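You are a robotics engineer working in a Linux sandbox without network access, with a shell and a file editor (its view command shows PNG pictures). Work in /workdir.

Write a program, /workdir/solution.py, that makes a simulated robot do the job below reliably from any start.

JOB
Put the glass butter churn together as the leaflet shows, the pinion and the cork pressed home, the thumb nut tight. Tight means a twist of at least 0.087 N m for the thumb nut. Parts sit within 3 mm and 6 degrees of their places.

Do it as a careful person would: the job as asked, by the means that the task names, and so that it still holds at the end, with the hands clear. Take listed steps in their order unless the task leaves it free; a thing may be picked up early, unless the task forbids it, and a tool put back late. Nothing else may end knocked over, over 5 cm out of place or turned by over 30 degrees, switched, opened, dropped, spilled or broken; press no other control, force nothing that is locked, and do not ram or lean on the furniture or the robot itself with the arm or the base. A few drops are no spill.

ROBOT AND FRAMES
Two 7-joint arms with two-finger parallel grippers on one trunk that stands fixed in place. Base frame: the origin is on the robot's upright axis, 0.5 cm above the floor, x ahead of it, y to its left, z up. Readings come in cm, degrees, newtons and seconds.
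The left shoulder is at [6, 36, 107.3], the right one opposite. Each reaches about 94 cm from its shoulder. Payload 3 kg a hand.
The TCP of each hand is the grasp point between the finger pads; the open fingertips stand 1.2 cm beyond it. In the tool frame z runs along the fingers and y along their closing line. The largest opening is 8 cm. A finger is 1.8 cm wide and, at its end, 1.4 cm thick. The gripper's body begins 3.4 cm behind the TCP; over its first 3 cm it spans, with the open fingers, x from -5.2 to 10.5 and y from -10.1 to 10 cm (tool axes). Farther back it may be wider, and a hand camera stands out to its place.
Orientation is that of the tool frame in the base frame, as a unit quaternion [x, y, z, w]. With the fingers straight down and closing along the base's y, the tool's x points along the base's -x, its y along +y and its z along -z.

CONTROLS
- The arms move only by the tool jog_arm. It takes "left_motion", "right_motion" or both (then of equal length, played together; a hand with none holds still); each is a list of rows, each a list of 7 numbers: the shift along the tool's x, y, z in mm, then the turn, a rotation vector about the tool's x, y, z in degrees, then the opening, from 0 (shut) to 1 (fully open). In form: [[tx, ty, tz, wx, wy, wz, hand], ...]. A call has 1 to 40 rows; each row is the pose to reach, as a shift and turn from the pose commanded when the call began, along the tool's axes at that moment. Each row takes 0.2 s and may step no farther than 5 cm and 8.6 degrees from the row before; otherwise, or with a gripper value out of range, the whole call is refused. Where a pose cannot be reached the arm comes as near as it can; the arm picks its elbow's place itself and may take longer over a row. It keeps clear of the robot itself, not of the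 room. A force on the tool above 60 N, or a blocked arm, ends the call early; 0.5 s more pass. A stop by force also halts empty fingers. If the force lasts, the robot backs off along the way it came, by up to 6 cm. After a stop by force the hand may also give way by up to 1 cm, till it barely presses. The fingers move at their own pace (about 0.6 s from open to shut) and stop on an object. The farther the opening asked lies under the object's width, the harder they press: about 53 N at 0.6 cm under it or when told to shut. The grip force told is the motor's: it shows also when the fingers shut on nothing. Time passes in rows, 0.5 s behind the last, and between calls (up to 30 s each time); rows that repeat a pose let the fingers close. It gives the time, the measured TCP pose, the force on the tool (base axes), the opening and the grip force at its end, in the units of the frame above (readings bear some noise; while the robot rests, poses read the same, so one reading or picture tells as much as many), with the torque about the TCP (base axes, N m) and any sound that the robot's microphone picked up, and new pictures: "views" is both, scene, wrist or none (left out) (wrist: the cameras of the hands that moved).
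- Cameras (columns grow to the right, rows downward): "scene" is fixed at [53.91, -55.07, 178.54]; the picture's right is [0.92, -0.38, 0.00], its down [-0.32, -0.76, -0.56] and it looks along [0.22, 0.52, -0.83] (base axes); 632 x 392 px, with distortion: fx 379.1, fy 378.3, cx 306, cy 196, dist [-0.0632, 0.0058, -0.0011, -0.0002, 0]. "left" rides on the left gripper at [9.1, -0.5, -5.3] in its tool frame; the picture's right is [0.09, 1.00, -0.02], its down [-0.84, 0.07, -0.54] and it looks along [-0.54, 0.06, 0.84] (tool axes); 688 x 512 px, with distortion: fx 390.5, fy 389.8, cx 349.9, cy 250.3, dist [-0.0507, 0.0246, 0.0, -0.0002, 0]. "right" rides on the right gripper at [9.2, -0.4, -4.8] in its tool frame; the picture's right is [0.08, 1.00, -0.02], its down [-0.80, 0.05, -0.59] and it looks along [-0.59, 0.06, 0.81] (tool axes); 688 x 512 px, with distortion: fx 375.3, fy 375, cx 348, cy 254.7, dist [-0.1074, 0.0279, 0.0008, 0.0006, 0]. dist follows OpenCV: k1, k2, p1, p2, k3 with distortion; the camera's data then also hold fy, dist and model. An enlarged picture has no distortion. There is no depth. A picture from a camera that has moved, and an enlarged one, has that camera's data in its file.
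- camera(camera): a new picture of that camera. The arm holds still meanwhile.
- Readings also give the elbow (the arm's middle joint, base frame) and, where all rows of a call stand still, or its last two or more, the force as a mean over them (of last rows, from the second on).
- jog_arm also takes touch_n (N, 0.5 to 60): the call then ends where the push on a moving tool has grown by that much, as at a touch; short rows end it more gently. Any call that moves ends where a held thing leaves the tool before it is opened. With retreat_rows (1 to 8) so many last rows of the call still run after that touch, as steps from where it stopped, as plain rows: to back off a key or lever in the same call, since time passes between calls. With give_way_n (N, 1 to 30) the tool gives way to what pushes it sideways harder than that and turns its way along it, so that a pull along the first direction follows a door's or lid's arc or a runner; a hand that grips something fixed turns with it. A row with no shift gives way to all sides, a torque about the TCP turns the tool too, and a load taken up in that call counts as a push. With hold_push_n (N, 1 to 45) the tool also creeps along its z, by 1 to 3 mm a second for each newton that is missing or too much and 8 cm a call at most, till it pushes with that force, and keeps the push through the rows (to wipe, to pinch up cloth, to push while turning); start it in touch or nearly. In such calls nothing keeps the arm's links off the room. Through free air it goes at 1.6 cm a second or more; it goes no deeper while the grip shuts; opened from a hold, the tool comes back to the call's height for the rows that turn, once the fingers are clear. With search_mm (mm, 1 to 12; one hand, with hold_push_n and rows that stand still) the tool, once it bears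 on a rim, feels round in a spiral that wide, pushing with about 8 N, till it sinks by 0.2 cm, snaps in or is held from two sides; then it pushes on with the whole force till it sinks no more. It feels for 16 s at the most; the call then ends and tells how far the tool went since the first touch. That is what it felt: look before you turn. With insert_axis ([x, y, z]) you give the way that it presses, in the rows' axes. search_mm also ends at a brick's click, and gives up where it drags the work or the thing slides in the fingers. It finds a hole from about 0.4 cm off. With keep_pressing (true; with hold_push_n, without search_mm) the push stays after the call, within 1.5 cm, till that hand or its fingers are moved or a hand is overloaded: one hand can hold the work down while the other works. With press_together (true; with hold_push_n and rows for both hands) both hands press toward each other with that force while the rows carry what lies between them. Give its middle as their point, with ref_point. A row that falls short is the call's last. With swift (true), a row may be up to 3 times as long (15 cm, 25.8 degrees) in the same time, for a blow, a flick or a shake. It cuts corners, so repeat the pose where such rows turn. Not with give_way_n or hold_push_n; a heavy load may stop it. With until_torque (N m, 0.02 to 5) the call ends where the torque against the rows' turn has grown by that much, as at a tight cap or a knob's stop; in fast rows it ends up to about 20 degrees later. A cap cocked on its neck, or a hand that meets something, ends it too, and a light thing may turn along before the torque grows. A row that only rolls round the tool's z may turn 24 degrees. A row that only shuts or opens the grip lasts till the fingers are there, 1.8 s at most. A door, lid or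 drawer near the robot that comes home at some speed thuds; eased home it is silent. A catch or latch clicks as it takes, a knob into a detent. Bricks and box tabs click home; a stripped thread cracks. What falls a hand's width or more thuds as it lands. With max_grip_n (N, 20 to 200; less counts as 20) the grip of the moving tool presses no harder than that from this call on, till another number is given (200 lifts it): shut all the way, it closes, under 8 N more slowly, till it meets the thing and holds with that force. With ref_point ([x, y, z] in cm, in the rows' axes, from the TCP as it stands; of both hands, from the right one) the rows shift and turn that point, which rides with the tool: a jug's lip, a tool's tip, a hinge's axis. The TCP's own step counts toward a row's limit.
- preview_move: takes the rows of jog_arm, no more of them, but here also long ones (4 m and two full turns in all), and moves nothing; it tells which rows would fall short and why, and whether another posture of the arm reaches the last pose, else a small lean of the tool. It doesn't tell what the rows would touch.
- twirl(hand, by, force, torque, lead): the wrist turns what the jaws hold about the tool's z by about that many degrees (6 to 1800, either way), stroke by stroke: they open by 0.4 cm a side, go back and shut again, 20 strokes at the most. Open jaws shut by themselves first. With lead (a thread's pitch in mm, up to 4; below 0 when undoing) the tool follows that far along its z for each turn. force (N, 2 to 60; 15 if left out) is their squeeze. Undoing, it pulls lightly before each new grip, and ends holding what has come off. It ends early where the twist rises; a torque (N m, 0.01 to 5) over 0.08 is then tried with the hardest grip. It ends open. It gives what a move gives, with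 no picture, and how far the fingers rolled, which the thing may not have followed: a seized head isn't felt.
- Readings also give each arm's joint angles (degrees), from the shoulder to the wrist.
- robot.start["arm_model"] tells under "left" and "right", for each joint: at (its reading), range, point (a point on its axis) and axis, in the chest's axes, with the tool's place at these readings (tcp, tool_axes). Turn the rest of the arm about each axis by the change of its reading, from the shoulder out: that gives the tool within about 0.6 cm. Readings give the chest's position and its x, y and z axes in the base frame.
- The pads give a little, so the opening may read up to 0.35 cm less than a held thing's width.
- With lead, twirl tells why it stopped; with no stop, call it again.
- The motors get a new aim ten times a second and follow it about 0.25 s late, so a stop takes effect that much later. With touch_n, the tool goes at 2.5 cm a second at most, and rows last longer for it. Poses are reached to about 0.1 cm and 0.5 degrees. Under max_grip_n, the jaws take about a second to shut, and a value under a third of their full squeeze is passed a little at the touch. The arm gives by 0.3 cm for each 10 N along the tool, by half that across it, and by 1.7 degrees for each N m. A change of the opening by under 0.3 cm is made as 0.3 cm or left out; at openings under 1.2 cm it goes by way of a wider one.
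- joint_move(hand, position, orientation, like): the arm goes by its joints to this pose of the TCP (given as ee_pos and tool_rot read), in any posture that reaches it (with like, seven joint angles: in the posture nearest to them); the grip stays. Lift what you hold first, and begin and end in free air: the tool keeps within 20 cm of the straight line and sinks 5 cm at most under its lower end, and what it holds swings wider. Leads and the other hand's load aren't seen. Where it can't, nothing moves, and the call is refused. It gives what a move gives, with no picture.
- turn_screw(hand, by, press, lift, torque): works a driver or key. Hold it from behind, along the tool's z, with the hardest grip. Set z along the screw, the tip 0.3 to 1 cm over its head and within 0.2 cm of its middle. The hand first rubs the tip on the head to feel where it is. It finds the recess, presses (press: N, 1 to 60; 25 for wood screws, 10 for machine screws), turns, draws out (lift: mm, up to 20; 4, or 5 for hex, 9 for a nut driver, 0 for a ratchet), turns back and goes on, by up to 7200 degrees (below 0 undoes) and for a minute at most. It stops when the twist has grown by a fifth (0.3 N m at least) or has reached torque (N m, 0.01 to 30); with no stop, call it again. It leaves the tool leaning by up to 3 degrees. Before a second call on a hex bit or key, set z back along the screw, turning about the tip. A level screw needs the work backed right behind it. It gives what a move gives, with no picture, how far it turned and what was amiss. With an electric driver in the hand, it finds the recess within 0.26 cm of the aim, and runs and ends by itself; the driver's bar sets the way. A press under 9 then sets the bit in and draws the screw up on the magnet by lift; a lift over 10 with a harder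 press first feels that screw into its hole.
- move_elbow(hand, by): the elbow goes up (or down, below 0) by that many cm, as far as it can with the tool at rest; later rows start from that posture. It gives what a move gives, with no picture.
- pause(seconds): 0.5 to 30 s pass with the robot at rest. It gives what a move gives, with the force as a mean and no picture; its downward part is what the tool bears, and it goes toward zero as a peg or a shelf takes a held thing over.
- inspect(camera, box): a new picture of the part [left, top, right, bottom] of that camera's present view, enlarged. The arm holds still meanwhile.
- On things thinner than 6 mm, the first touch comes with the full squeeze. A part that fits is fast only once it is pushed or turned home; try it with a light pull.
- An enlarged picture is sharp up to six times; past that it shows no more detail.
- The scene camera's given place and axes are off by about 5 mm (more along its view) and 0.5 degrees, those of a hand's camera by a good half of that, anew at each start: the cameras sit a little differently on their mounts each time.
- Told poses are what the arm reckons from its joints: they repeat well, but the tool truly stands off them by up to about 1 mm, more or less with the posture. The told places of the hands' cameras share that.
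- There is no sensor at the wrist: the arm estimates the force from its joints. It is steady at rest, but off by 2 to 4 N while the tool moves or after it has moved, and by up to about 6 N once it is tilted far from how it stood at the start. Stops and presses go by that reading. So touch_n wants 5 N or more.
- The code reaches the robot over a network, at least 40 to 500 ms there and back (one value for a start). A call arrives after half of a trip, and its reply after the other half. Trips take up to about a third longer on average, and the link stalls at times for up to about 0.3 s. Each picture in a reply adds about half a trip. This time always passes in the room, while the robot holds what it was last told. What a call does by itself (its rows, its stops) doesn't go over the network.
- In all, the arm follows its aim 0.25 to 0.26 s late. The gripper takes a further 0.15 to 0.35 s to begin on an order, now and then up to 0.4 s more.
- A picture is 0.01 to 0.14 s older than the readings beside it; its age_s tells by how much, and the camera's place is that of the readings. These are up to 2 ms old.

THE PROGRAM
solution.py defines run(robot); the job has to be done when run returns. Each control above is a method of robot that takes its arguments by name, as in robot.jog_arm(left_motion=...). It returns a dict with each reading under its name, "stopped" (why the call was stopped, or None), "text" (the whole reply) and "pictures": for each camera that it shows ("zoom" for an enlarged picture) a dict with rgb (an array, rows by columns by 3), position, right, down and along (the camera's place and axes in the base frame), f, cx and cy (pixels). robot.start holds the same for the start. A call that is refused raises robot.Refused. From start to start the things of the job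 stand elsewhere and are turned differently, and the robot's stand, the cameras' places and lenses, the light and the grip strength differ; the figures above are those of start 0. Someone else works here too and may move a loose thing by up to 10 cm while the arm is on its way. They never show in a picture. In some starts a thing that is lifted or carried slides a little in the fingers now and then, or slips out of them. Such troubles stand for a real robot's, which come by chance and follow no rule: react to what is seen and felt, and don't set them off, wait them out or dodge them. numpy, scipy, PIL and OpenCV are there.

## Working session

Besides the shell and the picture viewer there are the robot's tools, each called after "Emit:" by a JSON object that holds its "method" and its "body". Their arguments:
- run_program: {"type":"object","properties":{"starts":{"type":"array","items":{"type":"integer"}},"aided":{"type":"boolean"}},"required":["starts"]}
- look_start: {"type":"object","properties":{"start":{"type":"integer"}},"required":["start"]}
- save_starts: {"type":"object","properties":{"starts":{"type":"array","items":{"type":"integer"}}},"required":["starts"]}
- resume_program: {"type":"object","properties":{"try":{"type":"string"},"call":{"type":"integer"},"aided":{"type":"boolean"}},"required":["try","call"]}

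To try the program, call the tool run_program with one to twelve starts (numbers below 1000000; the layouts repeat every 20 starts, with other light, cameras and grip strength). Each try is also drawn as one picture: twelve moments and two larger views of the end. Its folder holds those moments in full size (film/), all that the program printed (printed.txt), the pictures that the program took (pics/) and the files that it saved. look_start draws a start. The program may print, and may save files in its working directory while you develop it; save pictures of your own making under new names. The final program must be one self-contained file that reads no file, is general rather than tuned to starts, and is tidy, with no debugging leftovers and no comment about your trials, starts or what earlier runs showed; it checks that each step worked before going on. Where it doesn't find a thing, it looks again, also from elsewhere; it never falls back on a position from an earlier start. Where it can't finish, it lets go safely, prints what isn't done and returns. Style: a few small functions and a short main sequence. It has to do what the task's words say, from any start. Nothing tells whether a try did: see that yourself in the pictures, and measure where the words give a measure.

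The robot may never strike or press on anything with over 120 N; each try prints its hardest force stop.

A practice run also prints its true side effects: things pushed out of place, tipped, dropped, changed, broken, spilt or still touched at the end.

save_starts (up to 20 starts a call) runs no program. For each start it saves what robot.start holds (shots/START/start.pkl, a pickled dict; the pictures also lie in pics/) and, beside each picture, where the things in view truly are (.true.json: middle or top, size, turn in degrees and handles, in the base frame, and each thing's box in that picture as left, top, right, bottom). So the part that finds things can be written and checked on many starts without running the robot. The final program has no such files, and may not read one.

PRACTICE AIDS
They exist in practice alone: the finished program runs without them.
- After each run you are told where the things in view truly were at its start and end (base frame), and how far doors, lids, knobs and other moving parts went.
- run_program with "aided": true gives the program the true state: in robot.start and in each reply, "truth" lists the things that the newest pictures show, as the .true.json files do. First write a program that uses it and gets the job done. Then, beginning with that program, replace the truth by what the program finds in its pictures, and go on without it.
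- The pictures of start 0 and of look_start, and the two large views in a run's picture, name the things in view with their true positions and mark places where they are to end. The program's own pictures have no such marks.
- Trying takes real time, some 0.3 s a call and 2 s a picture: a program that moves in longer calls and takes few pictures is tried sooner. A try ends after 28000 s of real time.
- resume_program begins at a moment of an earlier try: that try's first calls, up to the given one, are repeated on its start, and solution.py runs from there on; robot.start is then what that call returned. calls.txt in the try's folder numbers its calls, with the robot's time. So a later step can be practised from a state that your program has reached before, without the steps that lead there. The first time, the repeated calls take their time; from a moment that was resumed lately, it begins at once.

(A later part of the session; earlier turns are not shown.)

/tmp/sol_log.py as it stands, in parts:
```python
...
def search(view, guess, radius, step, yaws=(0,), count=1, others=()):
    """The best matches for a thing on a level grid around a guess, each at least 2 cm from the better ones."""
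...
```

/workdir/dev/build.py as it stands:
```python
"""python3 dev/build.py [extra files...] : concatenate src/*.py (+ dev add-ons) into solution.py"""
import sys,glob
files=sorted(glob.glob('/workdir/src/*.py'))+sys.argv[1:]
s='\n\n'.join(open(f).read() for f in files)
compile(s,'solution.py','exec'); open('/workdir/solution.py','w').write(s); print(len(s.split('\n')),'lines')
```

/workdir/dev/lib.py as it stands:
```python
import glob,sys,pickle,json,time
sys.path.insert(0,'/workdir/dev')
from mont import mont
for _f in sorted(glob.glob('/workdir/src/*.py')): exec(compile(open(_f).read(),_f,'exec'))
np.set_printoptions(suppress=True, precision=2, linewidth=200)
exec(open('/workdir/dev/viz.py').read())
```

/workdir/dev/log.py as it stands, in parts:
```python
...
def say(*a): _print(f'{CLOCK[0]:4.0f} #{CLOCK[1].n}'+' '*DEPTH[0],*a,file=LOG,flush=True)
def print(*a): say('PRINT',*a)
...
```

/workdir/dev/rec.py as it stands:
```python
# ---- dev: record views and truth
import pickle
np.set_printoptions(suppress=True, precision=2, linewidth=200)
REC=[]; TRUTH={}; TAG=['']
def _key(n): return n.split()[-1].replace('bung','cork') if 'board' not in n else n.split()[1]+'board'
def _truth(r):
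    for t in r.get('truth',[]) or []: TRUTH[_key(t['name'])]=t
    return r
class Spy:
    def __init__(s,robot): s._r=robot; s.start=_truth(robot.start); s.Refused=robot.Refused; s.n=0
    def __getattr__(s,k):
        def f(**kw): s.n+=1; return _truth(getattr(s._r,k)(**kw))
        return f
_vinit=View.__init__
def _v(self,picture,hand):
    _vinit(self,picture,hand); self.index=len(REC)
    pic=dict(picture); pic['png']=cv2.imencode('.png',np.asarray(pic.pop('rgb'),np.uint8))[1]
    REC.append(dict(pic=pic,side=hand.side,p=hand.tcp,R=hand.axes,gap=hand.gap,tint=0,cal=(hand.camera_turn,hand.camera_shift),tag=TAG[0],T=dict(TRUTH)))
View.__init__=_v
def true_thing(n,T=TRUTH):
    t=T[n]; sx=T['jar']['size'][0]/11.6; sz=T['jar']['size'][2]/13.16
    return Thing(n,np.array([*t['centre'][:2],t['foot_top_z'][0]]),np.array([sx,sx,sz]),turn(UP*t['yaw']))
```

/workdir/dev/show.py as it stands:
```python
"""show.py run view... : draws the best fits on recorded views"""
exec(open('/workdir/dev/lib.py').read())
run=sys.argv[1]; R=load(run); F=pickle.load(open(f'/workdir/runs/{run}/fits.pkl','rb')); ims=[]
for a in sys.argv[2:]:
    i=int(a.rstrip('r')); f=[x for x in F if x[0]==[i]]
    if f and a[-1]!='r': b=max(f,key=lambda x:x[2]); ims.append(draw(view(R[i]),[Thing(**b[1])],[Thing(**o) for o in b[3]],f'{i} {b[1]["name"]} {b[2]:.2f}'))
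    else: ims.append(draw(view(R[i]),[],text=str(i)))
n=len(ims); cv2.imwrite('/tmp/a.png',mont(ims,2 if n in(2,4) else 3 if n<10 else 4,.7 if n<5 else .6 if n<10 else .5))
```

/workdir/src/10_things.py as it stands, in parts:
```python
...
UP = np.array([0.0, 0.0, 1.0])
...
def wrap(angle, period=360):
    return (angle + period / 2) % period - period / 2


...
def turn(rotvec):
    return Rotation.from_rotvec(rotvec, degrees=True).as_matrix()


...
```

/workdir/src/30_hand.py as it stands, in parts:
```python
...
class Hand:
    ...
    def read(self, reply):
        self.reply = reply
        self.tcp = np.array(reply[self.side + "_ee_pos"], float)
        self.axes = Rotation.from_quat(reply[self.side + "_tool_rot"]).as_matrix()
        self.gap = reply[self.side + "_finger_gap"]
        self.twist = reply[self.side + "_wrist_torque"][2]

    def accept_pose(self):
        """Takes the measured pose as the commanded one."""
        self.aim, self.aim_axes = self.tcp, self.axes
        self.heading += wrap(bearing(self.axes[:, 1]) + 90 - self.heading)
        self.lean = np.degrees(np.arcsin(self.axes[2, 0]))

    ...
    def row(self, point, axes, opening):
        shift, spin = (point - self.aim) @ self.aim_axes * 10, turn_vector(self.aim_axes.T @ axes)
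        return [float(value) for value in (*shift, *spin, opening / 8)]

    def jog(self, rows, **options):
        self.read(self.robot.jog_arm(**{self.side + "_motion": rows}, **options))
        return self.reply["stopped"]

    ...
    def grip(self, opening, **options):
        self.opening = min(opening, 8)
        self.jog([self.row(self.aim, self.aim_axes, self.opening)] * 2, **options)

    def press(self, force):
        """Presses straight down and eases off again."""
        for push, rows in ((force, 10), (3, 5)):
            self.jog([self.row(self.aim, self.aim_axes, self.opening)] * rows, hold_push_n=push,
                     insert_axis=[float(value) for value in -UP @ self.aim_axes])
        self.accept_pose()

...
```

Emit:
{"method": "run_program", "body": {"starts": [40,41,42,43], "aided": true}}

```text
start 40: the program ran to its end; ended at 1145 s after 1018 calls; force stops 0; side effects: churn bung is still touched; picture: runs/019_start40/film.png
truly, at the start (base frame, cm): butter churn jar middle [74.2, -1.8, 89.0], turned -174.0 degrees; churn paddle middle [72.4, 32.0, 91.3], turned 119.0 degrees; churn lid middle [69.7, 22.2, 86.6], turned 137.0 degrees; crank wheel middle [72.2, -27.2, 87.8], turned 147.0 degrees; steel washer middle [74.5, -35.5, 85.1], turned -3.0 degrees; cork bung middle [75.5, -18.4, 85.2], turned -125.0 degrees; brass pinion middle [65.5, -16.7, 84.9], turned 60.0 degrees; thumb nut middle [64.6, -35.7, 84.8], turned 95.0 degrees; churn lid board middle [69.3, 26.1, 84.7], turned -86.0 degrees; churn gear board middle [70.5, -27.1, 84.1], turned -93.0 degrees; breakfast bowl middle [89.3, 15.8, 86.5], turned 1.0 degrees; apple ring middle [88.6, -28.9, 83.5], turned 1.0 degrees
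truly, at the end (base frame, cm): butter churn jar middle [81.3, 1.2, 89.0], turned -171.0 degrees; churn paddle middle [81.3, 1.2, 91.3], turned 82.0 degrees; churn lid middle [81.4, 1.2, 96.5], turned -143.0 degrees; crank wheel middle [78.4, -1.2, 99.6], turned -49.0 degrees; cork bung middle [64.1, -53.1, 106.7], turned -164.0 degrees; brass pinion middle [81.3, 1.2, 97.6], turned 55.0 degrees; thumb nut middle [78.3, -1.1, 99.0], turned -84.0 degrees; churn lid board middle [69.3, 26.1, 84.7], turned -86.0 degrees; churn gear board middle [70.5, -27.1, 84.1], turned -93.0 degrees; lettuce heart middle [87.5, 43.6, 85.8], turned 3.0 degrees; lettuce heart middle [87.2, 51.3, 86.0], turned 1.0 degrees; salad tray middle [87.5, 48.3, 83.9], turned -88.0 degrees; apple ring middle [88.6, -28.9, 83.5], turned 1.0 degrees; breakfast bowl middle [89.3, 15.8, 86.5], turned 1.0 degrees
truly, parts that move: kitchen scale tare button slides from 0 (shut) to 2 (open) mm: -0 at the start, -0 to -0 on the way, -0 at the end; salad spinner crank turns from 0 (shut) to 360 (open) degrees: -0 at the start, -0 to -0 on the way, -0 at the end; fruit dryer heat dial turns from 0 (shut) to 210 (open) degrees: 0 at the start, 0 to 0 on the way, 0 at the end; fruit dryer top tray slides from 0 (shut) to 165 (open) mm: 0 at the start, 0 to 0 on the way, 0 at the end; larder cupboard drawer slides from 0 (shut) to 558 (open) mm: 0 at the start, 0 to 0 on the way, 0 at the end; linen unit second drawer slides from 0 (shut) to 558 (open) mm: 0 at the start, 0 to 0 on the way, 0 at the end; fruit dryer bottom tray slides from 0 (shut) to 165 (open) mm: 0 at the start, 0 to 0 on the way, 0 at the end; fruit dryer middle tray slides from 0 (shut) to 165 (open) mm: 0 at the start, 0 to 0 on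 the way, 0 at the end
CRASH Trouble('gave up on the cork')

start 41: the program ran to its end; ended at 999 s after 916 calls; force stops 0; side effects: churn bung on the floor; picture: runs/019_start41/film.png
truly, at the start (base frame, cm): butter churn jar middle [72.4, -10.7, 103.5], turned 59.0 degrees; churn paddle middle [74.7, 30.7, 106.3], turned 137.0 degrees; churn lid middle [69.2, 15.9, 100.6], turned 177.0 degrees; crank wheel middle [70.7, -38.3, 102.1], turned 142.0 degrees; steel washer middle [72.6, -47.9, 98.8], turned -8.0 degrees; cork bung middle [75.2, -28.7, 98.9], turned 153.0 degrees; brass pinion middle [65.3, -30.1, 98.5], turned -171.0 degrees; thumb nut middle [63.2, -48.0, 98.4], turned -80.0 degrees; churn gear board middle [68.7, -38.1, 97.5], turned -98.0 degrees
truly, at the end (base frame, cm): butter churn jar middle [75.5, -7.4, 103.5], turned -93.0 degrees; churn paddle middle [75.5, -7.4, 106.3], turned -51.0 degrees; churn lid middle [75.6, -7.4, 112.6], turned -78.0 degrees; crank wheel middle [76.6, -11.9, 116.3], turned -83.0 degrees; steel washer middle [76.6, -11.7, 114.4], turned -48.0 degrees; brass pinion middle [75.6, -7.4, 113.9], turned 56.0 degrees; thumb nut middle [76.6, -11.7, 115.6], turned -107.0 degrees; churn lid board middle [70.4, 23.6, 98.3], turned -93.0 degrees; churn gear board middle [68.8, -38.1, 97.5], turned -98.0 degrees; apple ring middle [88.2, -24.3, 96.8], turned -27.0 degrees; apple ring middle [88.4, -33.9, 96.8], turned -4.0 degrees; lettuce heart middle [95.7, 41.8, 99.4], turned -3.0 degrees; breakfast bowl middle [94.4, 9.4, 100.4], turned -4.0 degrees
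truly, parts that move: linen unit top drawer slides from 0 (shut) to 647 (open) mm: 0 at the start, 0 to 0 on the way, 0 at the end; larder cupboard drawer slides from 0 (shut) to 647 (open) mm: 0 at the start, 0 to 0 on the way, 0 at the end; fruit dryer heat dial turns from 0 (shut) to 210 (open) degrees: 0 at the start, 0 to 0 on the way, 0 at the end; kitchen scale tare button slides from 0 (shut) to 2 (open) mm: -0 at the start, -0 to -0 on the way, -0 at the end; fruit dryer bottom tray slides from 0 (shut) to 176 (open) mm: 0 at the start, 0 to 0 on the way, 0 at the end; fruit dryer middle tray slides from 0 (shut) to 176 (open) mm: 0 at the start, 0 to 0 on the way, 0 at the end; fruit dryer top tray slides from 0 (shut) to 176 (open) mm: 0 at the start, 0 to 0 on the way, 0 at the end
CRASH Trouble('gave up on the cork')

start 42: the program ran to its end; ended at 1651 s after 1160 calls; force stops 0; side effects: churn bung is still touched; picture: runs/019_start42/film.png
truly, at the start (base frame, cm): butter churn jar middle [70.9, -4.1, 103.2], turned 153.0 degrees; churn paddle middle [77.5, 30.5, 106.1], turned -87.0 degrees; churn lid middle [71.7, 17.0, 100.2], turned -3.0 degrees; crank wheel middle [72.1, -28.7, 101.7], turned 153.0 degrees; steel washer middle [76.2, -38.7, 98.2], turned 3.0 degrees; cork bung middle [75.0, -17.2, 98.4], turned -167.0 degrees; brass pinion middle [63.4, -16.2, 97.9], turned 35.0 degrees; thumb nut middle [66.1, -36.0, 97.9], turned 50.0 degrees; churn lid board middle [72.6, 24.6, 97.7], turned -102.0 degrees; churn gear board middle [69.9, -28.9, 96.9], turned -87.0 degrees
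truly, at the end (base frame, cm): butter churn jar middle [71.0, -1.2, 103.2], turned 160.0 degrees; churn paddle middle [71.1, -1.2, 106.6], turned -105.0 degrees; churn lid middle [71.2, -1.2, 113.2], turned -20.0 degrees; crank wheel middle [76.2, -3.0, 116.8], turned -16.0 degrees; steel washer middle [75.9, -2.9, 114.8], turned 23.0 degrees; cork bung middle [68.0, 0.0, 113.2], turned 152.0 degrees; brass pinion middle [71.2, -1.2, 114.6], turned 54.0 degrees; thumb nut middle [76.1, -3.0, 116.0], turned 170.0 degrees; churn lid board middle [72.6, 24.6, 97.7], turned -102.0 degrees; apple ring middle [88.3, -19.0, 96.1], turned -4.0 degrees; breakfast bowl middle [93.8, 16.2, 99.9], turned -4.0 degrees; churn gear board middle [69.9, -28.9, 96.9], turned -87.0 degrees; apple ring middle [88.4, -27.0, 96.1], turned 176.0 degrees; lettuce heart middle [94.7, 48.1, 98.7], turned -2.0 degrees; apple ring middle [88.4, -35.1, 96.2], turned -4.0 degrees
truly, parts that move: linen unit top drawer slides from 0 (shut) to 644 (open) mm: 0 at the start, 0 to 0 on the way, 0 at the end; larder cupboard drawer slides from 0 (shut) to 644 (open) mm: 0 at the start, 0 to 0 on the way, 0 at the end; fruit dryer heat dial turns from 0 (shut) to 210 (open) degrees: 0 at the start, 0 to 0 on the way, 0 at the end; fruit dryer top tray slides from 0 (shut) to 191 (open) mm: 0 at the start, 0 to 0 on the way, 0 at the end; fruit dryer middle tray slides from 0 (shut) to 191 (open) mm: 0 at the start, 0 to 0 on the way, 0 at the end; fruit dryer bottom tray slides from 0 (shut) to 191 (open) mm: 0 at the start, 0 to 0 on the way, 0 at the end
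CRASH Trouble('gave up on the cork')

start 43: the program ran to its end; ended at 1341 s after 1180 calls; force stops 0; side effects: churn bung is still touched; picture: runs/019_start43/film.png
truly, at the start (base frame, cm): butter churn jar middle [75.6, 15.9, 89.8], turned -29.0 degrees; churn paddle middle [83.0, 39.8, 92.4], turned -91.0 degrees; churn lid middle [75.5, 28.1, 87.2], turned 144.0 degrees; crank wheel middle [78.5, -13.4, 88.5], turned 164.0 degrees; steel washer middle [83.0, -20.4, 85.5], turned 14.0 degrees; cork bung middle [79.0, -4.4, 85.6], turned 14.0 degrees; brass pinion middle [72.5, -7.6, 85.2], turned 72.0 degrees; thumb nut middle [72.1, -21.7, 85.2], turned 152.0 degrees; churn gear board middle [76.9, -13.9, 84.3], turned -76.0 degrees
truly, at the end (base frame, cm): butter churn jar middle [81.8, 12.2, 89.8], turned 46.0 degrees; churn paddle middle [81.8, 12.2, 92.4], turned -41.0 degrees; churn lid middle [81.7, 12.1, 98.3], turned 118.0 degrees; crank wheel middle [80.0, 15.3, 101.7], turned -98.0 degrees; steel washer middle [79.9, 15.4, 100.0], turned -108.0 degrees; cork bung middle [61.4, -52.6, 107.3], turned 129.0 degrees; brass pinion middle [81.7, 12.2, 99.5], turned 160.0 degrees; thumb nut middle [80.0, 15.4, 101.0], turned -164.0 degrees; churn lid board middle [80.1, 36.5, 85.0], turned -106.0 degrees; breakfast bowl middle [96.7, 29.1, 86.7], turned -2.0 degrees
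truly, parts that move: kitchen scale tare button slides from 0 (shut) to 2 (open) mm: -0 at the start, -0 to -0 on the way, -0 at the end; linen unit top drawer slides from 0 (shut) to 560 (open) mm: 0 at the start, 0 to 0 on the way, 0 at the end; larder cupboard drawer slides from 0 (shut) to 560 (open) mm: 0 at the start, 0 to 0 on the way, 0 at the end; salad spinner crank turns from 0 (shut) to 360 (open) degrees: -0 at the start, -0 to -0 on the way, -0 at the end; fruit dryer heat dial turns from 0 (shut) to 210 (open) degrees: 0 at the start, 0 to 0 on the way, 0 at the end; fruit dryer bottom tray slides from 0 (shut) to 168 (open) mm: 0 at the start, 0 to 0 on the way, 0 at the end; fruit dryer top tray slides from 0 (shut) to 168 (open) mm: 0 at the start, 0 to 0 on the way, 0 at the end; fruit dryer middle tray slides from 0 (shut) to 168 (open) mm: 0 at the start, 0 to 0 on the way, 0 at the end
CRASH Trouble('gave up on the cork')
```

```bash
cd /workdir; sed -n '/> screw_nut/,/install  cork/p' runs/019_start41/log.txt > /tmp/s.txt; head -26 /tmp/s.txt | cut -c1-190; echo ...; grep -n stroke /tmp/s.txt | wc -l; grep -A1 -E 'stroke (5|10|15|20|25|30|35|40|45|50|55) ' /tmp/s.txt | grep '|' | cut -d'|' -f2
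```

```text
 428 #387 > screw_nut 
 431 #390  glance lid[ 72.38 -10.66 109.56] y-13 t0.3 ERR[0.08 0.04 0.06] y-0 t0 v110 (lid q0.69)
 432 #392  glance nut[ 76.62 -11.64 115.48] y-14 t1.1 ERR[0.02 0.06 0.08] y50 t0 v111 (nut q0.62)
 439 #396  stroke 0 [ 0.01 -0.07  0.01] [ 0.01 -0.03 -0.  ] 2.64 -0.03
 440 #398   h-0  tw -0.03 f[0.9, 1.8, -0.4] e[-0.04 -0.06 -0.  ] g2.64 q0.38 sw 0.06 err[ 0.1 -0. ] | nut -89.0 z115.4 lid -15.0 wh -14.0 jar [72.3, -10.6] 58.0
 442 #400   h-25  tw 0.19 f[-0.8, 0.7, 0.2] e[-0.04 -0.06 -0.01] g2.64 q0.26 sw 0.26 err[0.4 0.1] | nut -113.0 z115.4 lid -15.0 wh -14.0 jar [72.3, -10.6] 58.0
 443 #402   h-50  tw 0.09 f[-1.2, 1.0, 0.6] e[-0.03 -0.04 -0.02] g2.64 q0.34 sw -0.14 err[-0.01  0.03] | nut -138.0 z115.4 lid -15.0 wh -14.0 jar [72.3, -10.6] 59.0
 445 #403    open 0.11
 449 #405  stroke 1 [-0.04  0.    0.04] [ 0.03 -0.05  0.01] 2.46 0.01
 451 #407   h-2  tw -0.07 f[1.4, 0.6, -0.3] e[ 0.03 -0.08 -0.  ] g2.46 q0.37 sw -0.10 err[ 0.1  -0.01] | nut -159.0 z115.4 lid -15.0 wh -14.0 jar [72.3, -10.6] 59.0
 452 #409   h-27  tw 0.02 f[0.0, 0.9, 0.5] e[ 0.02 -0.08 -0.01] g2.46 q0.33 sw 0.13 err[0.08 0.13] | nut 176.0 z115.4 lid -15.0 wh -14.0 jar [72.3, -10.6] 59.0
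 454 #411   h-52  tw 0.06 f[-0.4, 0.7, 0.3] e[ 0.02 -0.09 -0.01] g2.46 q0.29 sw -0.04 err[-0.01  0.12] | nut 151.0 z115.4 lid -16.0 wh -15.0 jar [72.3, -10.6] 59.0
 455 #412    open 0.04
 460 #414  stroke 2 [-0.   -0.04 -0.01] [ 0.05 -0.06 -0.02] 2.62 0.01
 462 #416   h-1  tw -0.04 f[1.0, 1.5, 0.9] e[ 0.02 -0.09 -0.02] g2.62 q0.36 sw -0.04 err[ 0.07 -0.05] | nut 125.0 z115.4 lid -16.0 wh -15.0 jar [72.3, -10.6] 59.0
 464 #418   h-26  tw 0.04 f[-0.3, 0.3, 0.6] e[ 0.05 -0.07 -0.03] g2.6 q0.27 sw 0.17 err[0.1 0.1] | nut 100.0 z115.4 lid -16.0 wh -15.0 jar [72.4, -10.6] 59.0
 465 #420   h-51  tw -0.07 f[-0.4, 0.8, 0.9] e[ 0.02 -0.1  -0.04] g2.6 q0.35 sw -0.11 err[-0.05  0.04] | nut 75.0 z115.4 lid -16.0 wh -16.0 jar [72.4, -10.6] 59.0
 466 #421    open -0.06
 471 #423  stroke 3 [ 0.04 -0.07 -0.04] [ 0.04 -0.08 -0.03] 2.62 -0.1
 472 #425   h-1  tw -0.04 f[-0.5, 1.1, -1.0] e[ 0.02 -0.08 -0.04] g2.62 q0.34 sw -0.05 err[ 0.08 -0.05] | nut 51.0 z115.4 lid -16.0 wh -16.0 jar [72.4, -10.6] 59.0
 474 #427   h-26  tw 0.0 f[-0.1, 1.0, 1.5] e[ 0.07 -0.06 -0.05] g2.62 q0.33 sw 0.12 err[-0.    0.07] | nut 25.0 z115.3 lid -16.0 wh -15.0 jar [72.4, -10.6] 59.0
 476 #429   h-51  tw 0.08 f[0.5, 1.7, 1.1] e[ 0.03 -0.06 -0.06] g2.6 q0.33 sw -0.02 err[-0.03  0.08] | nut 0.0 z115.3 lid -16.0 wh -16.0 jar [72.4, -10.6] 59.0
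 477 #430    open 0.09
 481 #432  stroke 4 [ 0.05 -0.08 -0.03] [ 0.05 -0.07 -0.01] 2.46 -0.02
 483 #434   h-1  tw -0.01 f[-0.7, 0.1, 0.4] e[ 0.04 -0.07 -0.02] g2.46 q0.35 sw -0.08 err[ 0.12 -0.03] | nut -23.0 z115.3 lid -16.0 wh -16.0 jar [72.4, -10.6] 59.0
 484 #436   h-26  tw 0.06 f[-0.1, 0.0, 0.7] e[ 0.07 -0.06 -0.02] g2.46 q0.33 sw 0.10 err[0.01 0.07] | nut -48.0 z115.3 lid -16.0 wh -15.0 jar [72.4, -10.6] 59.0
...
41
 nut -99.0 z115.3 lid -16.0 wh -16.0 jar [72.4, -10.6] 59.0
 nut -87.0 z115.2 lid -17.0 wh -17.0 jar [72.6, -10.5] 59.0
 nut -91.0 z115.0 lid -22.0 wh -23.0 jar [72.5, -10.2] 61.0
 nut -106.0 z114.9 lid -25.0 wh -27.0 jar [72.6, -9.9] 62.0
 nut -125.0 z114.8 lid -28.0 wh -28.0 jar [72.6, -9.8] 63.0
 nut -129.0 z114.6 lid -99.0 wh -54.0 jar [77.0, -7.3] 20.0
 nut -115.0 z114.6 lid -86.0 wh -57.0 jar [76.0, -7.2] 156.0
 nut -82.0 z114.6 lid -53.0 wh -64.0 jar [73.8, -8.3] -72.0
```

```bash
cd /workdir && sed -n '/stroke 25 /,/stroke 31 /p' /tmp/s.txt | sed 's/ e\[[^]]*\]//; s/ err\[[^]]*\]//' | cut -c10-150; for s in 40 41 42 43; do echo == $s; grep -E 'install|PRINT|screw|heard' runs/019_start$s/log.txt | cut -c1-130; done; python3 dev/show.py 019_start41 110 111 112 113 114 190
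```

```text
  stroke 25 [-0.    0.06  0.01] [ 0.03 -0.01  0.01] 2.4 -0.01
   h-13  tw -0.03 f[0.2, 1.3, 0.2] g2.4 q0.34 sw 0.01 | nut -125.0 z114.8 lid -28.0 wh -28.0 jar [72.6, -9.8] 63.0
   h-38  tw 0.09 f[0.4, -0.2, 0.4] g2.4 q0.27 sw -0.02 | nut -151.0 z114.7 lid -28.0 wh -27.0 jar [72.6, -9.8] 63.0
   h-63  tw -0.04 f[-0.5, 0.5, 1.3] g2.4 q0.36 sw 0.08 | nut -175.0 z114.7 lid -27.0 wh -26.0 jar [72.6, -9.8] 63.0
    open -0.07
  stroke 26 [ 0.05  0.02 -0.03] [ 0.06 -0.02 -0.02] 2.53 -0.01
   h-12  tw -0.09 f[-0.7, 1.1, -0.3] g2.53 q0.36 sw -0.08 | nut 158.0 z114.7 lid -28.0 wh -26.0 jar [72.6, -9.8] 63.0
   h-37  tw 0.17 f[-0.1, 0.8, 1.5] g2.53 q0.32 sw 0.04 | nut 134.0 z114.7 lid -27.0 wh -26.0 jar [72.6, -9.8] 63.0
   h-62  tw -0.06 f[-0.6, 0.6, 1.4] g2.53 q0.39 sw 0.04 | nut 108.0 z114.7 lid -27.0 wh -25.0 jar [72.6, -9.8] 63.0
    open -0.05
  stroke 27 [-0.   -0.02  0.04] [-0.   -0.03  0.06] 2.57 0.05
   h-12  tw 0.04 f[-0.8, 0.4, 0.8] g2.57 q0.40 sw -0.12 | nut 82.0 z114.7 lid -27.0 wh -26.0 jar [72.7, -9.8] 63.0
   h-37  tw 0.02 f[-0.8, 0.3, 0.7] g2.57 q0.34 sw 0.06 | nut 57.0 z114.7 lid -27.0 wh -26.0 jar [72.7, -9.8] 63.0
   h-62  tw 0.14 f[-0.4, 1.1, 3.1] g2.57 q0.33 sw 0.03 | nut 32.0 z114.7 lid -27.0 wh -26.0 jar [72.7, -9.8] 63.0
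    open 0.15
  stroke 28 [ 0.04 -0.02 -0.01] [ 0.03 -0.06  0.03] 2.42 -0.1
   h-14  tw -0.08 f[-0.2, -0.6, 1.1] g2.4 q0.24 sw 0.07 | nut 8.0 z114.7 lid -27.0 wh -25.0 jar [72.7, -9.8] 63.0
   h-39  tw 0.09 f[-1.1, 0.8, 0.6] g2.4 q0.31 sw -0.10 | nut -17.0 z114.7 lid -27.0 wh -25.0 jar [72.7, -9.8] 63.0
   h-64  tw 0.02 f[-1.4, 0.0, 1.1] g2.4 q0.28 sw 0.05 | nut -42.0 z114.7 lid -28.0 wh -26.0 jar [72.7, -9.8] 63.0
    open 0.0
  stroke 29 [ 0.11 -0.1   0.06] [ 0.02  0.01 -0.08] 2.55 0.02
   h-15  tw -0.05 f[-1.2, 0.7, 0.6] g2.55 q0.13 sw 0.27 | nut -67.0 z114.6 lid -40.0 wh -39.0 jar [73.2, -8.8] 54.0
    jog {'until_torque'} row 4 (right hand): the torque grew by the amount asked [ 76.62 -11.56 116.39] f [-0.7, 0.5, 0.5] gap 2.55
   h-39 STOP tw 0.09 f[-0.7, 0.5, 0.5] g2.55 q0.20 sw 0.13 | nut -91.0 z114.6 lid -64.0 wh -62.0 jar [74.6, -7.7] 38.0
   h-65  tw 0.16 f[-1.4, 1.0, 0.6] g2.55 q0.14 sw -0.00 | nut -116.0 z114.6 lid -87.0 wh -85.0 jar [76.2, -7.2] 26.0
    open 0.1
  stroke 30 [-0.   -0.03  0.09] [ 0.02 -0.07 -0.  ] 2.53 0.02
   h-15  tw 0.08 f[-0.1, -0.2, 0.7] g2.42 q0.14 sw 0.04 | nut -129.0 z114.6 lid -99.0 wh -54.0 jar [77.0, -7.3] 20.0
   h-40  tw 0.1 f[-1.3, 1.0, 1.1] g2.42 q0.26 sw 0.12 | nut -153.0 z114.6 lid -124.0 wh -79.0 jar [78.8, -7.8] 4.0
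   h-65  tw 0.25 f[-0.9, 1.4, 1.2] g2.42 q0.11 sw 0.06 | nut -178.0 z114.6 lid -149.0 wh -104.0 jar [80.2, -9.0] -10.0
    open 0.05
  stroke 31 [ 0.02 -0.01  0.07] [ 0.03 -0.01  0.03] 2.57 -0.15
== 40
  54 #53 > install  paddle
  96 #93 > install  lid
 131 #121  TROUBLE in install the lid was not where it had been
 131 #121 PRINT the lid was not where it had been
 131 #121 > install  lid
 138 #127  TROUBLE in install the lid was not where it had been
 138 #127 PRINT the lid was not where it had been
 138 #127 > install  lid
 170 #154 > install  pinion
 210 #192     jog {'touch_n'} row 11 (right hand): touch heard: snap [74.17 -2.01 98.53] f [-3.5, 0.9, -0.5] gap 1.65
 218 #199 > install  wheel
 290 #258   PRINT CHECK FAILED wheel
 290 #258 > install  washer
 348 #315 > install  nut
 385 #349 > screw_nut 
 985 #887 > install  cork
1034 #934  TROUBLE in install could not find the lid
1034 #934 PRINT could not find the lid
1034 #934 > install  cork
1069 #962  TROUBLE in install could not find the lid
1069 #962 PRINT could not find the lid
1069 #962 > install  cork
1106 #990  TROUBLE in install could not find the lid
1106 #990 PRINT could not find the lid
1106 #990 > install  cork
1145 #1018  TROUBLE in install could not find the lid
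1145 #1018 PRINT could not find the lid
== 41
  52 #58 > install  paddle
  95 #96   PRINT CHECK FAILED paddle
  95 #96 > install  lid
 113 #108  TROUBLE in install the lid is not in the fingers
 113 #108 PRINT the lid is not in the fingers
 113 #108 > install  lid
 123 #116  TROUBLE in install the lid was not where it had been
 123 #116 PRINT the lid was not where it had been
 123 #116 > install  lid
 226 #199   PRINT CHECK FAILED lid
 226 #199 > install  pinion
 260 #231    jog {'hold_push_n'} None heard: snap [ 71.77 -10.68 114.36] f [-0.1, 0.7, 44.0] gap 1.91
 266 #238 > install  wheel
 325 #287 > install  washer
 371 #330 > install  nut
 428 #387 > screw_nut 
 864 #767 > install  cork
 916 #814      jog set() row 5 (right hand): the held thing left the tool heard: thud [ 62.37 -52.03 121.44] f [0.0, 2.1, -0.8] ga
 916 #814  TROUBLE in install the right hand was stopped on its way: stopped in row 5 (right hand): the held thing left the tool; 
 916 #814 PRINT the right hand was stopped on its way: stopped in row 5 (right hand): the held thing left the tool; the commanded 
 916 #814 > install  cork
 918 #815     jog set() None heard: thud, thud, thud [ 62.36 -52.05 121.44] f [0.2, 1.9, -0.8] gap 3.3
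 950 #859  TROUBLE in install could not find the cork
 950 #859 PRINT could not find the cork
 950 #859 > install  cork
 984 #893  TROUBLE in install the cork was not where it had been
 984 #893 PRINT the cork was not where it had been
 984 #893 > install  cork
 999 #916  TROUBLE in install the cork was not where it had been
 999 #916 PRINT the cork was not where it had been
== 42
  74 #52 > install  paddle
 124 #85 > install  lid
 179 #123 > install  pinion
 232 #158    jog {'hold_push_n'} None heard: snap [ 70.56  -4.28 114.58] f [0.6, -1.0, 42.7] gap 2.03
 239 #164 > install  wheel
 323 #217 > install  washer
 379 #255 > install  nut
 460 #311   PRINT CHECK FAILED nut
 460 #311 > screw_nut 
 934 #621 > install  cork
1125 #761  TROUBLE in install the cork does not go on
1125 #761 PRINT the cork does not go on
1125 #761 > install  cork
1288 #884  TROUBLE in install the cork does not go on
1288 #884 PRINT the cork does not go on
1288 #884 > install  cork
1462 #1015  TROUBLE in install the cork does not go on
1462 #1015 PRINT the cork does not go on
1462 #1015 > install  cork
1651 #1160  TROUBLE in install the cork does not go on
1651 #1160 PRINT the cork does not go on
== 43
  46 #44 > install  paddle
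  91 #85 > install  lid
 193 #159 > install  pinion
 208 #173  TROUBLE in install the pinion was not where it had been
 208 #173 PRINT the pinion was not where it had been
 208 #173 > install  pinion
 236 #195    jog {'hold_push_n'} None heard: snap [ 75.5   15.72 100.19] f [-1.0, -3.1, 44.9] gap 1.55
 244 #202 > install  wheel
 323 #266 > install  washer
 368 #304 > install  nut
 533 #461  TROUBLE in install the nut does not go on
 533 #461 PRINT the nut does not go on
 533 #461 > install  nut
 574 #505 > screw_nut 
1215 #1072 > install  cork
1249 #1101      jog set() row 6 (right hand): the held thing left the tool heard: thud [ 71.04  -9.04 108.25] f [1.5, 0.2, -1.7] g
1249 #1101  TROUBLE in install the right hand was stopped on its way: stopped in row 6 (right hand): the held thing left the tool;
1249 #1101 PRINT the right hand was stopped on its way: stopped in row 6 (right hand): the held thing left the tool; the commanded
1249 #1101 > install  cork
1254 #1108  TROUBLE in install the cork was not where it had been
1254 #1108 PRINT the cork was not where it had been
1254 #1108 > install  cork
1303 #1150  TROUBLE in install could not find the lid
1303 #1150 PRINT could not find the lid
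1303 #1150 > install  cork
1340 #1180  TROUBLE in install could not find the lid
1340 #1180 PRINT could not find the lid
```

View /tmp/a.png

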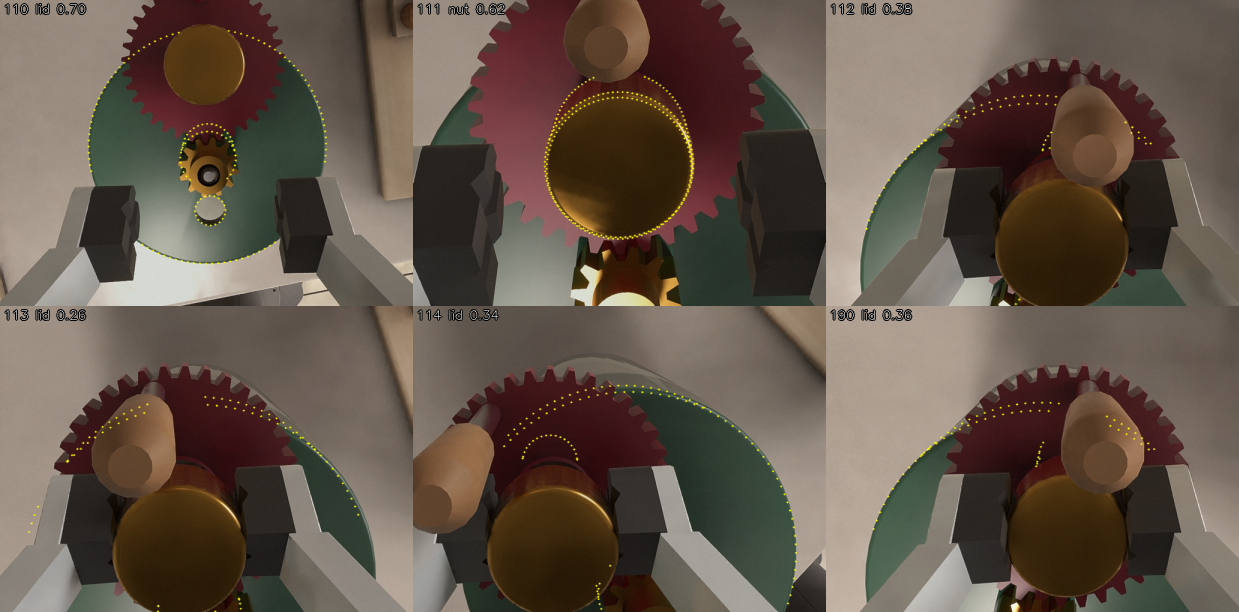

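```bash
cd /workdir && python3 - <<'E'
import re,numpy as np
for s in (40,41,42,43):
    L=[re.search(r'h(-?\d+) +(STOP)? *tw (\S+) .*\| nut (\S+) z(\S+) lid (\S+) wh (\S+)',l) for l in open(f'runs/019_start{s}/log.txt')]
    A=np.array([[float(m[k]) for k in (1,3,4,5,6,7)]+[bool(m[2])] for m in L if m])
    w=lambda a:(a+180)%360-180
    dn,dl=w(np.diff(A[:,2])),w(np.diff(A[:,4])); first=np.argmax(dl<-8); t=A[1:,1]
    fol=(dl<-0.8*abs(dn))&(dn<-10)
    print(s,'turned',-(dn-dl)[:first+1].sum(),'after',-(dn-dl)[first+1:].sum(),'z',A[0,3],A[first+1,3],'free',t[:first].mean().round(3),t[:first].std().round(3),first,'stops',A[:first,6].sum(),'follow',t[fol].mean().round(3),t[fol].std().round(3),fol.sum())
E
f(){ sed -n "/$2/,/$3/p" runs/019_start$1/log.txt | grep -v 'plan\|TROUBLE' | sed 's/ in hand/ ih/; s/(right hand): //; s/(left hand): //' | head -$4 | cut -c1-150; echo; }
f 41 'check_seat   paddle' 'turn_round' 16; grep -B2 'CHECK FAILED' runs/019_start4[012]/log.txt | grep -v 'PRINT\|^--' | cut -c15-16,26-150
```

```text
40 turned 1813.0 after -0.0 z 98.8 98.2 free -0.115 0.117 81 stops 6.0 follow -0.094 0.117 89
41 turned 2113.0 after 2.0 z 115.4 114.6 free 0.025 0.08 86 stops 5.0 follow 0.061 0.085 32
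42 turned 25.0 after 2343.0 z 115.9 115.9 free nan nan 0 stops 0.0 follow nan nan 0
43 turned 1872.0 after 9.0 z 100.8 100.2 free 0.117 0.096 95 stops 3.0 follow 0.066 0.094 83
  93 #92  > check_seat   paddle
  95 #95   glance jar[ 72.35 -10.71  96.76] y-0 t0.0 ERR[-0.05 -0.01  0.26] y-59 t0 v44 (jar q0.67)
  95 #96   glance paddle[ 71.92 -10.36  97.73] y16 t0.1 ERR[-0.08  0.04  0.53] y-89 t4 v45 (paddle q0.72)
  95 #96   PRINT CHECK FAILED paddle
  95 #96 > install  lid
  95 #96  > turn_round   lid 23.73

40 290 #257   glance lid[74.46 -1.81 93.92] y16 t0.1 ERR[-0.04 -0.01 -0.08] y6 t0 v79 (lid q0.54)
40 290 #258   glance wheel[78.3  -1.15 96.73] y11 t0.4 ERR[-0.1  -0.05  0.03] y1 t0 v80 (wheel q0.83)
41  95 #95   glance jar[ 72.35 -10.71  96.76] y-0 t0.0 ERR[-0.05 -0.01  0.26] y-59 t0 v44 (jar q0.67)
41  95 #96   glance paddle[ 71.92 -10.36  97.73] y16 t0.1 ERR[-0.08  0.04  0.53] y-89 t4 v45 (paddle q0.72)
41 226 #198   glance lid[ 72.15 -10.53 109.45] y-13 t0.3 ERR[ 0.05 -0.03 -0.05] y0 t0 v63 (lid q0.77)
41 226 #199   glance lid[ 72.13 -10.56 109.56] y-13 t0.3 ERR[ 0.03 -0.06  0.06] y0 t0 v64 (lid q0.82)
42 460 #310   glance lid[ 70.98  -4.06 109.51] y14 t0.5 ERR[0.08 0.04 0.01] y1 t0 v89 (lid q0.72)
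42 460 #311   glance nut[ 75.76  -2.97 115.9 ] y14 t0.3 ERR[ 0.06 -0.07 -0.  ] y-63 t0 v90 (nut q0.61)<stdin>:8: RuntimeWarning: Mean of empty slice.
numpy/_core/_methods.py:144: RuntimeWarning: invalid value encountered in scalar divide
  ret = ret.dtype.type(ret / rcount)
numpy/_core/_methods.py:222: RuntimeWarning: Degrees of freedom <= 0 for slice
  ret = _var(a, axis=axis, dtype=dtype, out=out, ddof=ddof,
numpy/_core/_methods.py:180: RuntimeWarning: invalid value encountered in divide
  arrmean = um.true_divide(arrmean, div, out=arrmean,
numpy/_core/_methods.py:214: RuntimeWarning: invalid value encountered in scalar divide
  ret = ret.dtype.type(ret / rcount)
```

```bash
cd /workdir && grep -h 'stroke 29 ' runs/019_start41/log.txt | cut -c1-30; sed -n '/stroke 26 /,/stroke 29 /p' runs/019_start40/log.txt | sed 's/ e\[[^]]*\]//; s/ err\[[^]]*\]//; s/ f\[[^]]*\]//' | cut -c1-130; cat > /tmp/exp.py <<'E'
STATE=1
def _resume(robot):
    hand=object.__new__(Hand); hand.robot=robot; hand.side='right'; hand.read(robot.start); hand.heading=0; hand.opening=0; hand.accept_pose()
    c=hand.aim
    def show(tag):
        robot.inspect(camera='scene',box=[200,100,500,300]); T=TRUTH
        say(tag,f"h{hand.heading:.0f} tw {hand.twist} fz{hand.reply['right_wrist_force'][2]} z{hand.tcp[2]} nut {T['nut']['yaw']} rel {wrap(T['nut']['yaw']-T['lid']['yaw'])} jar {T['jar']['yaw']} wh {T['wheel']['yaw']-T['lid']['yaw']}")
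    def tw(d,n,**k):
        hand.jog([hand.row(hand.aim,turn(-UP*d*(i+1)/n)@hand.aim_axes,0) for i in range(n)],**k); hand.heading-=d; hand.aim_axes=turn(-UP*d)@hand.aim_axes
    hand.grip(0,max_grip_n=60); show('start')
    for i in range(8): tw(2.5,2); show('free')
    ax=[float(v) for v in -UP@hand.aim_axes]
    for F in (15,30,45):
        tw(0,5,hold_push_n=F,insert_axis=ax); show(f'p{F}')
        for i in range(4): tw(2.5,2,hold_push_n=F,insert_axis=ax); show(f't{F}')
    hand.press(3); show('eased')
E
python3 dev/build.py dev/rec.py dev/log.py /tmp/exp.py
```

```text
 744 #660  stroke 29 [ 0.11 -0
 665 #596  stroke 26 [ 0.04  0.   -0.07] [ 0.03  0.05 -0.04] 2.16 -0.32
 666 #598   h21  tw -0.36 g2.16 q0.29 sw -0.01 | nut 139.0 z98.2 lid 7.0 wh 11.0 jar [74.4, -1.7] -172.0
 668 #600   h-2  tw -0.18 g2.16 q0.37 sw 0.01 | nut 116.0 z98.2 lid 7.0 wh 11.0 jar [74.4, -1.7] -172.0
 669 #602   h-24  tw -0.08 g2.16 q0.35 sw 0.02 | nut 94.0 z98.2 lid 8.0 wh 12.0 jar [74.4, -1.7] -172.0
 670 #603    open -0.1
 674 #605  stroke 27 [ 0.03  0.05 -0.05] [-0.01  0.07 -0.05] 2.24 -0.26
 676 #607   h21  tw -0.26 g2.24 q0.28 sw -0.11 | nut 71.0 z98.2 lid 7.0 wh 10.0 jar [74.4, -1.7] -172.0
 677 #609   h-2  tw -0.07 g2.24 q0.15 sw 0.24 | nut 49.0 z98.2 lid -10.0 wh -6.0 jar [74.3, -0.5] 176.0
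 679 #611   h-24  tw 0.06 g2.24 q0.14 sw -0.09 | nut 27.0 z98.2 lid -32.0 wh -29.0 jar [74.7, 0.9] 164.0
 680 #612    open 0.07
 684 #614  stroke 28 [ 0.01  0.   -0.1 ] [ 0.05  0.   -0.08] 2.11 -0.2
 686 #616   h27  tw -0.24 g2.11 q0.09 sw 0.05 | nut 6.0 z98.2 lid -53.0 wh -18.0 jar [75.7, 2.1] 150.0
 687 #618   h5  tw -0.09 g2.11 q0.06 sw -0.05 | nut -17.0 z98.2 lid -76.0 wh -40.0 jar [77.1, 2.7] 134.0
 689 #620   h-17  tw -0.03 g2.11 q0.07 sw -0.06 | nut -39.0 z98.2 lid -98.0 wh -62.0 jar [78.6, 2.8] 127.0
 690 #621    open -0.07
 697 #624  stroke 29 [-0.01  0.14 -0.09] [ 0.03 -0.09  0.02] 2.24 -0.37
1127 lines
```

Emit:
{"method": "resume_program", "body": {"try": "019_start41", "call": 660, "aided": true}}

```text
start 41: the program ran to its end; ended at 776 s after 51 calls; force stops 0; side effects: churn nut is still touched; picture: runs/020_start41/film.png
truly, at the start (base frame, cm): butter churn jar middle [72.4, -10.7, 103.5], turned 59.0 degrees; churn paddle middle [74.7, 30.7, 106.3], turned 137.0 degrees; churn lid middle [69.2, 15.9, 100.6], turned 177.0 degrees; crank wheel middle [70.7, -38.3, 102.1], turned 142.0 degrees; steel washer middle [72.6, -47.9, 98.8], turned -8.0 degrees; cork bung middle [75.2, -28.7, 98.9], turned 153.0 degrees; brass pinion middle [65.3, -30.1, 98.5], turned -171.0 degrees; thumb nut middle [63.2, -48.0, 98.4], turned -80.0 degrees; churn gear board middle [68.7, -38.1, 97.5], turned -98.0 degrees
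truly, at the end (base frame, cm): butter churn jar middle [73.9, -7.9, 103.5], turned 43.0 degrees; churn paddle middle [74.0, -7.9, 106.3], turned 84.0 degrees; churn lid middle [74.1, -7.9, 112.6], turned -54.0 degrees; crank wheel middle [76.8, -11.6, 116.3], turned -52.0 degrees; cork bung middle [75.2, -28.7, 98.9], turned 153.0 degrees; brass pinion middle [74.0, -7.9, 113.9], turned -169.0 degrees; thumb nut middle [76.7, -11.5, 115.6], turned -83.0 degrees; apple ring middle [88.2, -24.3, 96.8], turned -27.0 degrees; churn lid board middle [70.4, 23.6, 98.3], turned -93.0 degrees; breakfast bowl middle [94.4, 9.4, 100.4], turned -4.0 degrees; apple ring middle [88.4, -33.9, 96.8], turned -4.0 degrees; churn gear board middle [68.8, -38.1, 97.5], turned -98.0 degrees; fruit dryer heat dial middle [100.7, -35.4, 100.3], turned to 0.0 degrees (shut 0.0, open 210.0); larder cupboard drawer middle [87.5, -24.8, 82.3], slid to 0.0 (shut 0.0, open 64.7); apple ring middle [88.3, -42.0, 96.8], turned -4.0 degrees; kitchen scale tare button middle [109.2, 0.2, 98.5], slid to -0.0 (shut 0.0, open 0.2)
truly, parts that move: linen unit top drawer slides from 0 (shut) to 647 (open) mm: 0 at the start, 0 to 0 on the way, 0 at the end; larder cupboard drawer slides from 0 (shut) to 647 (open) mm: 0 at the start, 0 to 0 on the way, 0 at the end; fruit dryer heat dial turns from 0 (shut) to 210 (open) degrees: 0 at the start, 0 to 0 on the way, 0 at the end; kitchen scale tare button slides from 0 (shut) to 2 (open) mm: -0 at the start, -0 to -0 on the way, -0 at the end; fruit dryer bottom tray slides from 0 (shut) to 176 (open) mm: 0 at the start, 0 to 0 on the way, 0 at the end; fruit dryer middle tray slides from 0 (shut) to 176 (open) mm: 0 at the start, 0 to 0 on the way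, 0 at the end; fruit dryer top tray slides from 0 (shut) to 176 (open) mm: 0 at the start, 0 to 0 on the way, 0 at the end
```

```bash
cd /workdir && cut -c10- runs/020_start41/log.txt | grep -v jog; f(){ sed -n "/$2/,/$3/p" runs/019_start$1/log.txt | grep -v 'plan\|TROUBLE' | sed 's/ in hand/ ih/; s/(right hand): //; s/(left hand): //' | head -$4 | cut -c1-140; echo; }
f 41 'turn_round   lid' 'install  pinion' 45 | grep -v 'examine\|scan'
```

```text
tart h10 tw 0.01 fz0.7 z116.38 nut -42.0 rel -14.0 jar 63.0 wh 2.0
ree h8 tw -0.01 fz0.0 z116.38 nut -44.0 rel -16.0 jar 63.0 wh 2.0
ree h5 tw -0.01 fz-0.6 z116.38 nut -46.0 rel -18.0 jar 63.0 wh 1.0
ree h3 tw -0.05 fz-0.4 z116.38 nut -49.0 rel -20.0 jar 63.0 wh 2.0
free h0 tw 0.01 fz0.9 z116.38 nut -51.0 rel -21.0 jar 62.0 wh 2.0
free h-2 tw -0.05 fz0.6 z116.38 nut -54.0 rel -24.0 jar 62.0 wh 2.0
free h-5 tw 0.04 fz0.8 z116.37 nut -57.0 rel -26.0 jar 61.0 wh 1.0
free h-7 tw 0.08 fz0.9 z116.39 nut -59.0 rel -26.0 jar 61.0 wh 2.0
free h-10 tw 0.01 fz-0.1 z116.39 nut -62.0 rel -28.0 jar 61.0 wh 2.0
p15 h-10 tw 0.02 fz15.6 z116.38 nut -62.0 rel -28.0 jar 61.0 wh 2.0
t15 h-12 tw 0.05 fz15.3 z116.38 nut -64.0 rel -29.0 jar 61.0 wh 2.0
t15 h-15 tw 0.13 fz15.6 z116.36 nut -67.0 rel -30.0 jar 58.0 wh 1.0
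t15 h-17 tw 0.33 fz15.8 z116.37 nut -69.0 rel -29.0 jar 56.0 wh 2.0
t15 h-20 tw 0.09 fz16.6 z116.37 nut -71.0 rel -29.0 jar 54.0 wh 1.0
p30 h-20 tw 0.06 fz29.3 z116.34 nut -71.0 rel -29.0 jar 54.0 wh 1.0
t30 h-22 tw 0.19 fz28.7 z116.31 nut -73.0 rel -29.0 jar 52.0 wh 2.0
t30 h-25 tw 0.09 fz28.8 z116.27 nut -75.0 rel -29.0 jar 51.0 wh 2.0
t30 h-27 tw 0.3 fz25.5 z116.0 nut -76.0 rel -29.0 jar 50.0 wh 2.0
t30 h-30 tw 0.28 fz27.6 z115.86 nut -76.0 rel -29.0 jar 50.0 wh 1.0
p45 h-30 tw 0.25 fz43.9 z115.85 nut -76.0 rel -29.0 jar 50.0 wh 1.0
t45 h-32 tw 0.48 fz44.0 z115.83 nut -77.0 rel -29.0 jar 49.0 wh 2.0
t45 h-35 tw 0.47 fz43.9 z115.78 nut -78.0 rel -29.0 jar 48.0 wh 1.0
t45 h-37 tw 0.36 fz45.0 z115.77 nut -80.0 rel -29.0 jar 46.0 wh 2.0
t45 h-40 tw 0.43 fz44.1 z115.78 nut -83.0 rel -29.0 jar 43.0 wh 2.0
eased h-40 tw 0.14 fz3.3 z115.85 nut -83.0 rel -29.0 jar 43.0 wh 2.0
END cpu 0 pics 0
  95 #96  > turn_round   lid 23.73
  95 #96   > pick   lid 142.36 0
 104 #100    glance lid[69.22 15.92 97.66] y178 t0.1 ERR[0.02 0.02 0.16] y1 t0 v46 (lid q0.87)
 106 #102    glance lid[69.17 15.95 97.6 ] y178 t0.1 ERR[-0.03  0.05  0.1 ] y1 t0 v47 (lid q0.77)
 113 #108      jog set() row 4 the held thing left the tool [ 69.26  15.96 103.  ] f [-1.0, -0.1, -0.6] gap 0.0
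 113 #108 PRINT the lid is not in the fingers
 113 #108 > recover 
 113 #108 > install  lid
 113 #108  > turn_round   lid 23.81
 113 #108   > pick   lid 147.44 0
 116 #112    glance  v48 (lid q0.13)
 123 #116     glance lid[69.25 15.85 97.61] y177 t0.0 ERR[-0.05 -0.05  0.11] y-0 t0 v50 (lid q0.88)
 123 #116 PRINT the lid was not where it had been
 123 #116 > recover 
 123 #116 > install  lid
 123 #116  > turn_round   lid 23.70
 123 #116   > pick   lid 142.33 0
 131 #120    glance lid[69.3  15.92 97.63] y177 t0.0 ERR[0.   0.02 0.13] y0 t0 v51 (lid q0.85)
 132 #122    glance lid[69.25 15.9  97.63] y177 t0.1 ERR[-0.05 -0.    0.13] y0 t0 v52 (lid q0.77)
 140 #130    check_hold  lid[ 69.34  15.95 100.08] y177 t0.5 ERR[0.04 0.05 0.08] y1 t0 q0.72 v[53] gap 2.4 ih [0.03 0.02 2.98]
 149 #134   lower -0.03 
 152 #136  > pick   lid -17.68 35
 157 #141   glance lid[69.43 15.86 97.54] y22 t0.4 ERR[0.13 0.06 0.04] y-0 t0 v54 (lid q0.87)
 158 #143   glance lid[69.36 15.8  97.61] y22 t0.5 ERR[0.06 0.   0.11] y-0 t0 v55 (lid q0.89)
 167 #153   check_hold  lid[ 69.38  15.83 100.06] y22 t0.4 ERR[-0.02  0.03  0.06] y-0 t0 q0.82 v[56] gap 2.42 ih [-1.64  0.01  2.87]
 167 #153  > thread_on   lid -35.11
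 174 #157   glance paddle[ 71.94 -10.39  97.72] y15 t0.2 ERR[-0.06  0.01  0.52] y-90 t4 v57 (paddle q0.71)
 174 #157   find_entry [ 71.92 -10.33 114.98] ('q0.71 v[57]', array([ 72.  , -10.4 , 114.65]))
 175 #159   check_hold  lid[ 71.87 -10.28 115.67] y2 t0.6 ERR[-0.03  0.02  0.07] y0 t0 q0.89 v[58] gap 2.42 ih [-1.62  0.07  2.87]
 183 #163     jog {'touch_n'} row 23 touch [ 71.69 -10.11 113.74] f [-1.8, -0.6, -1.6] gap 2.4
 184 #164     jog {'touch_n'} row 4 touch [ 71.69 -10.13 113.72] f [-1.1, -0.4, -1.2] gap 2.4
 184 #164   lower 0.98 
 188 #167   glance paddle[ 72.11 -10.61  97.69] y103 t0.8 ERR[ 0.01 -0.11  0.29] y1 t2 v59 (paddle q0.80)
 188 #167   find_entry [ 71.97 -10.42 114.95] ('q0.80 v[59]', array([ 72.1 , -10.5 , 114.85]))
 190 #169   check_hold  lid[ 71.95 -10.27 115.53] y2 t2.1 ERR[-0.15  0.03  0.33] y-0 t2 q0.86 v[60] gap 2.4 ih [-1.69  0.07  2.83]
 201 #177     jog {'touch_n'} row 24 touch [ 71.67 -10.19 113.71] f [-1.0, -1.2, -2.8] gap 2.4
 202 #178     jog {'touch_n'} row 4 touch [ 71.67 -10.2  113.68] f [-1.4, -1.7, -2.9] gap 2.38
 202 #178   lower 0.98 
 206 #181   glance paddle[ 72.25 -10.78  97.65] y-170 t1.1 ERR[ 0.05 -0.18  0.15] y91 t0 v61 (paddle q0.72)
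 206 #181   find_entry [ 72.09 -10.5  114.91] ('q0.72 v[61]', array([ 72.2 , -10.6 , 114.95]))
 207 #183   check_hold  lid[ 71.99 -10.45 115.45] y-6 t5.5 ERR[-0.31  0.15  0.75] y7 t6 q0.55 v[62] gap 2.24 ih [-1.85  0.07  2.76]
```

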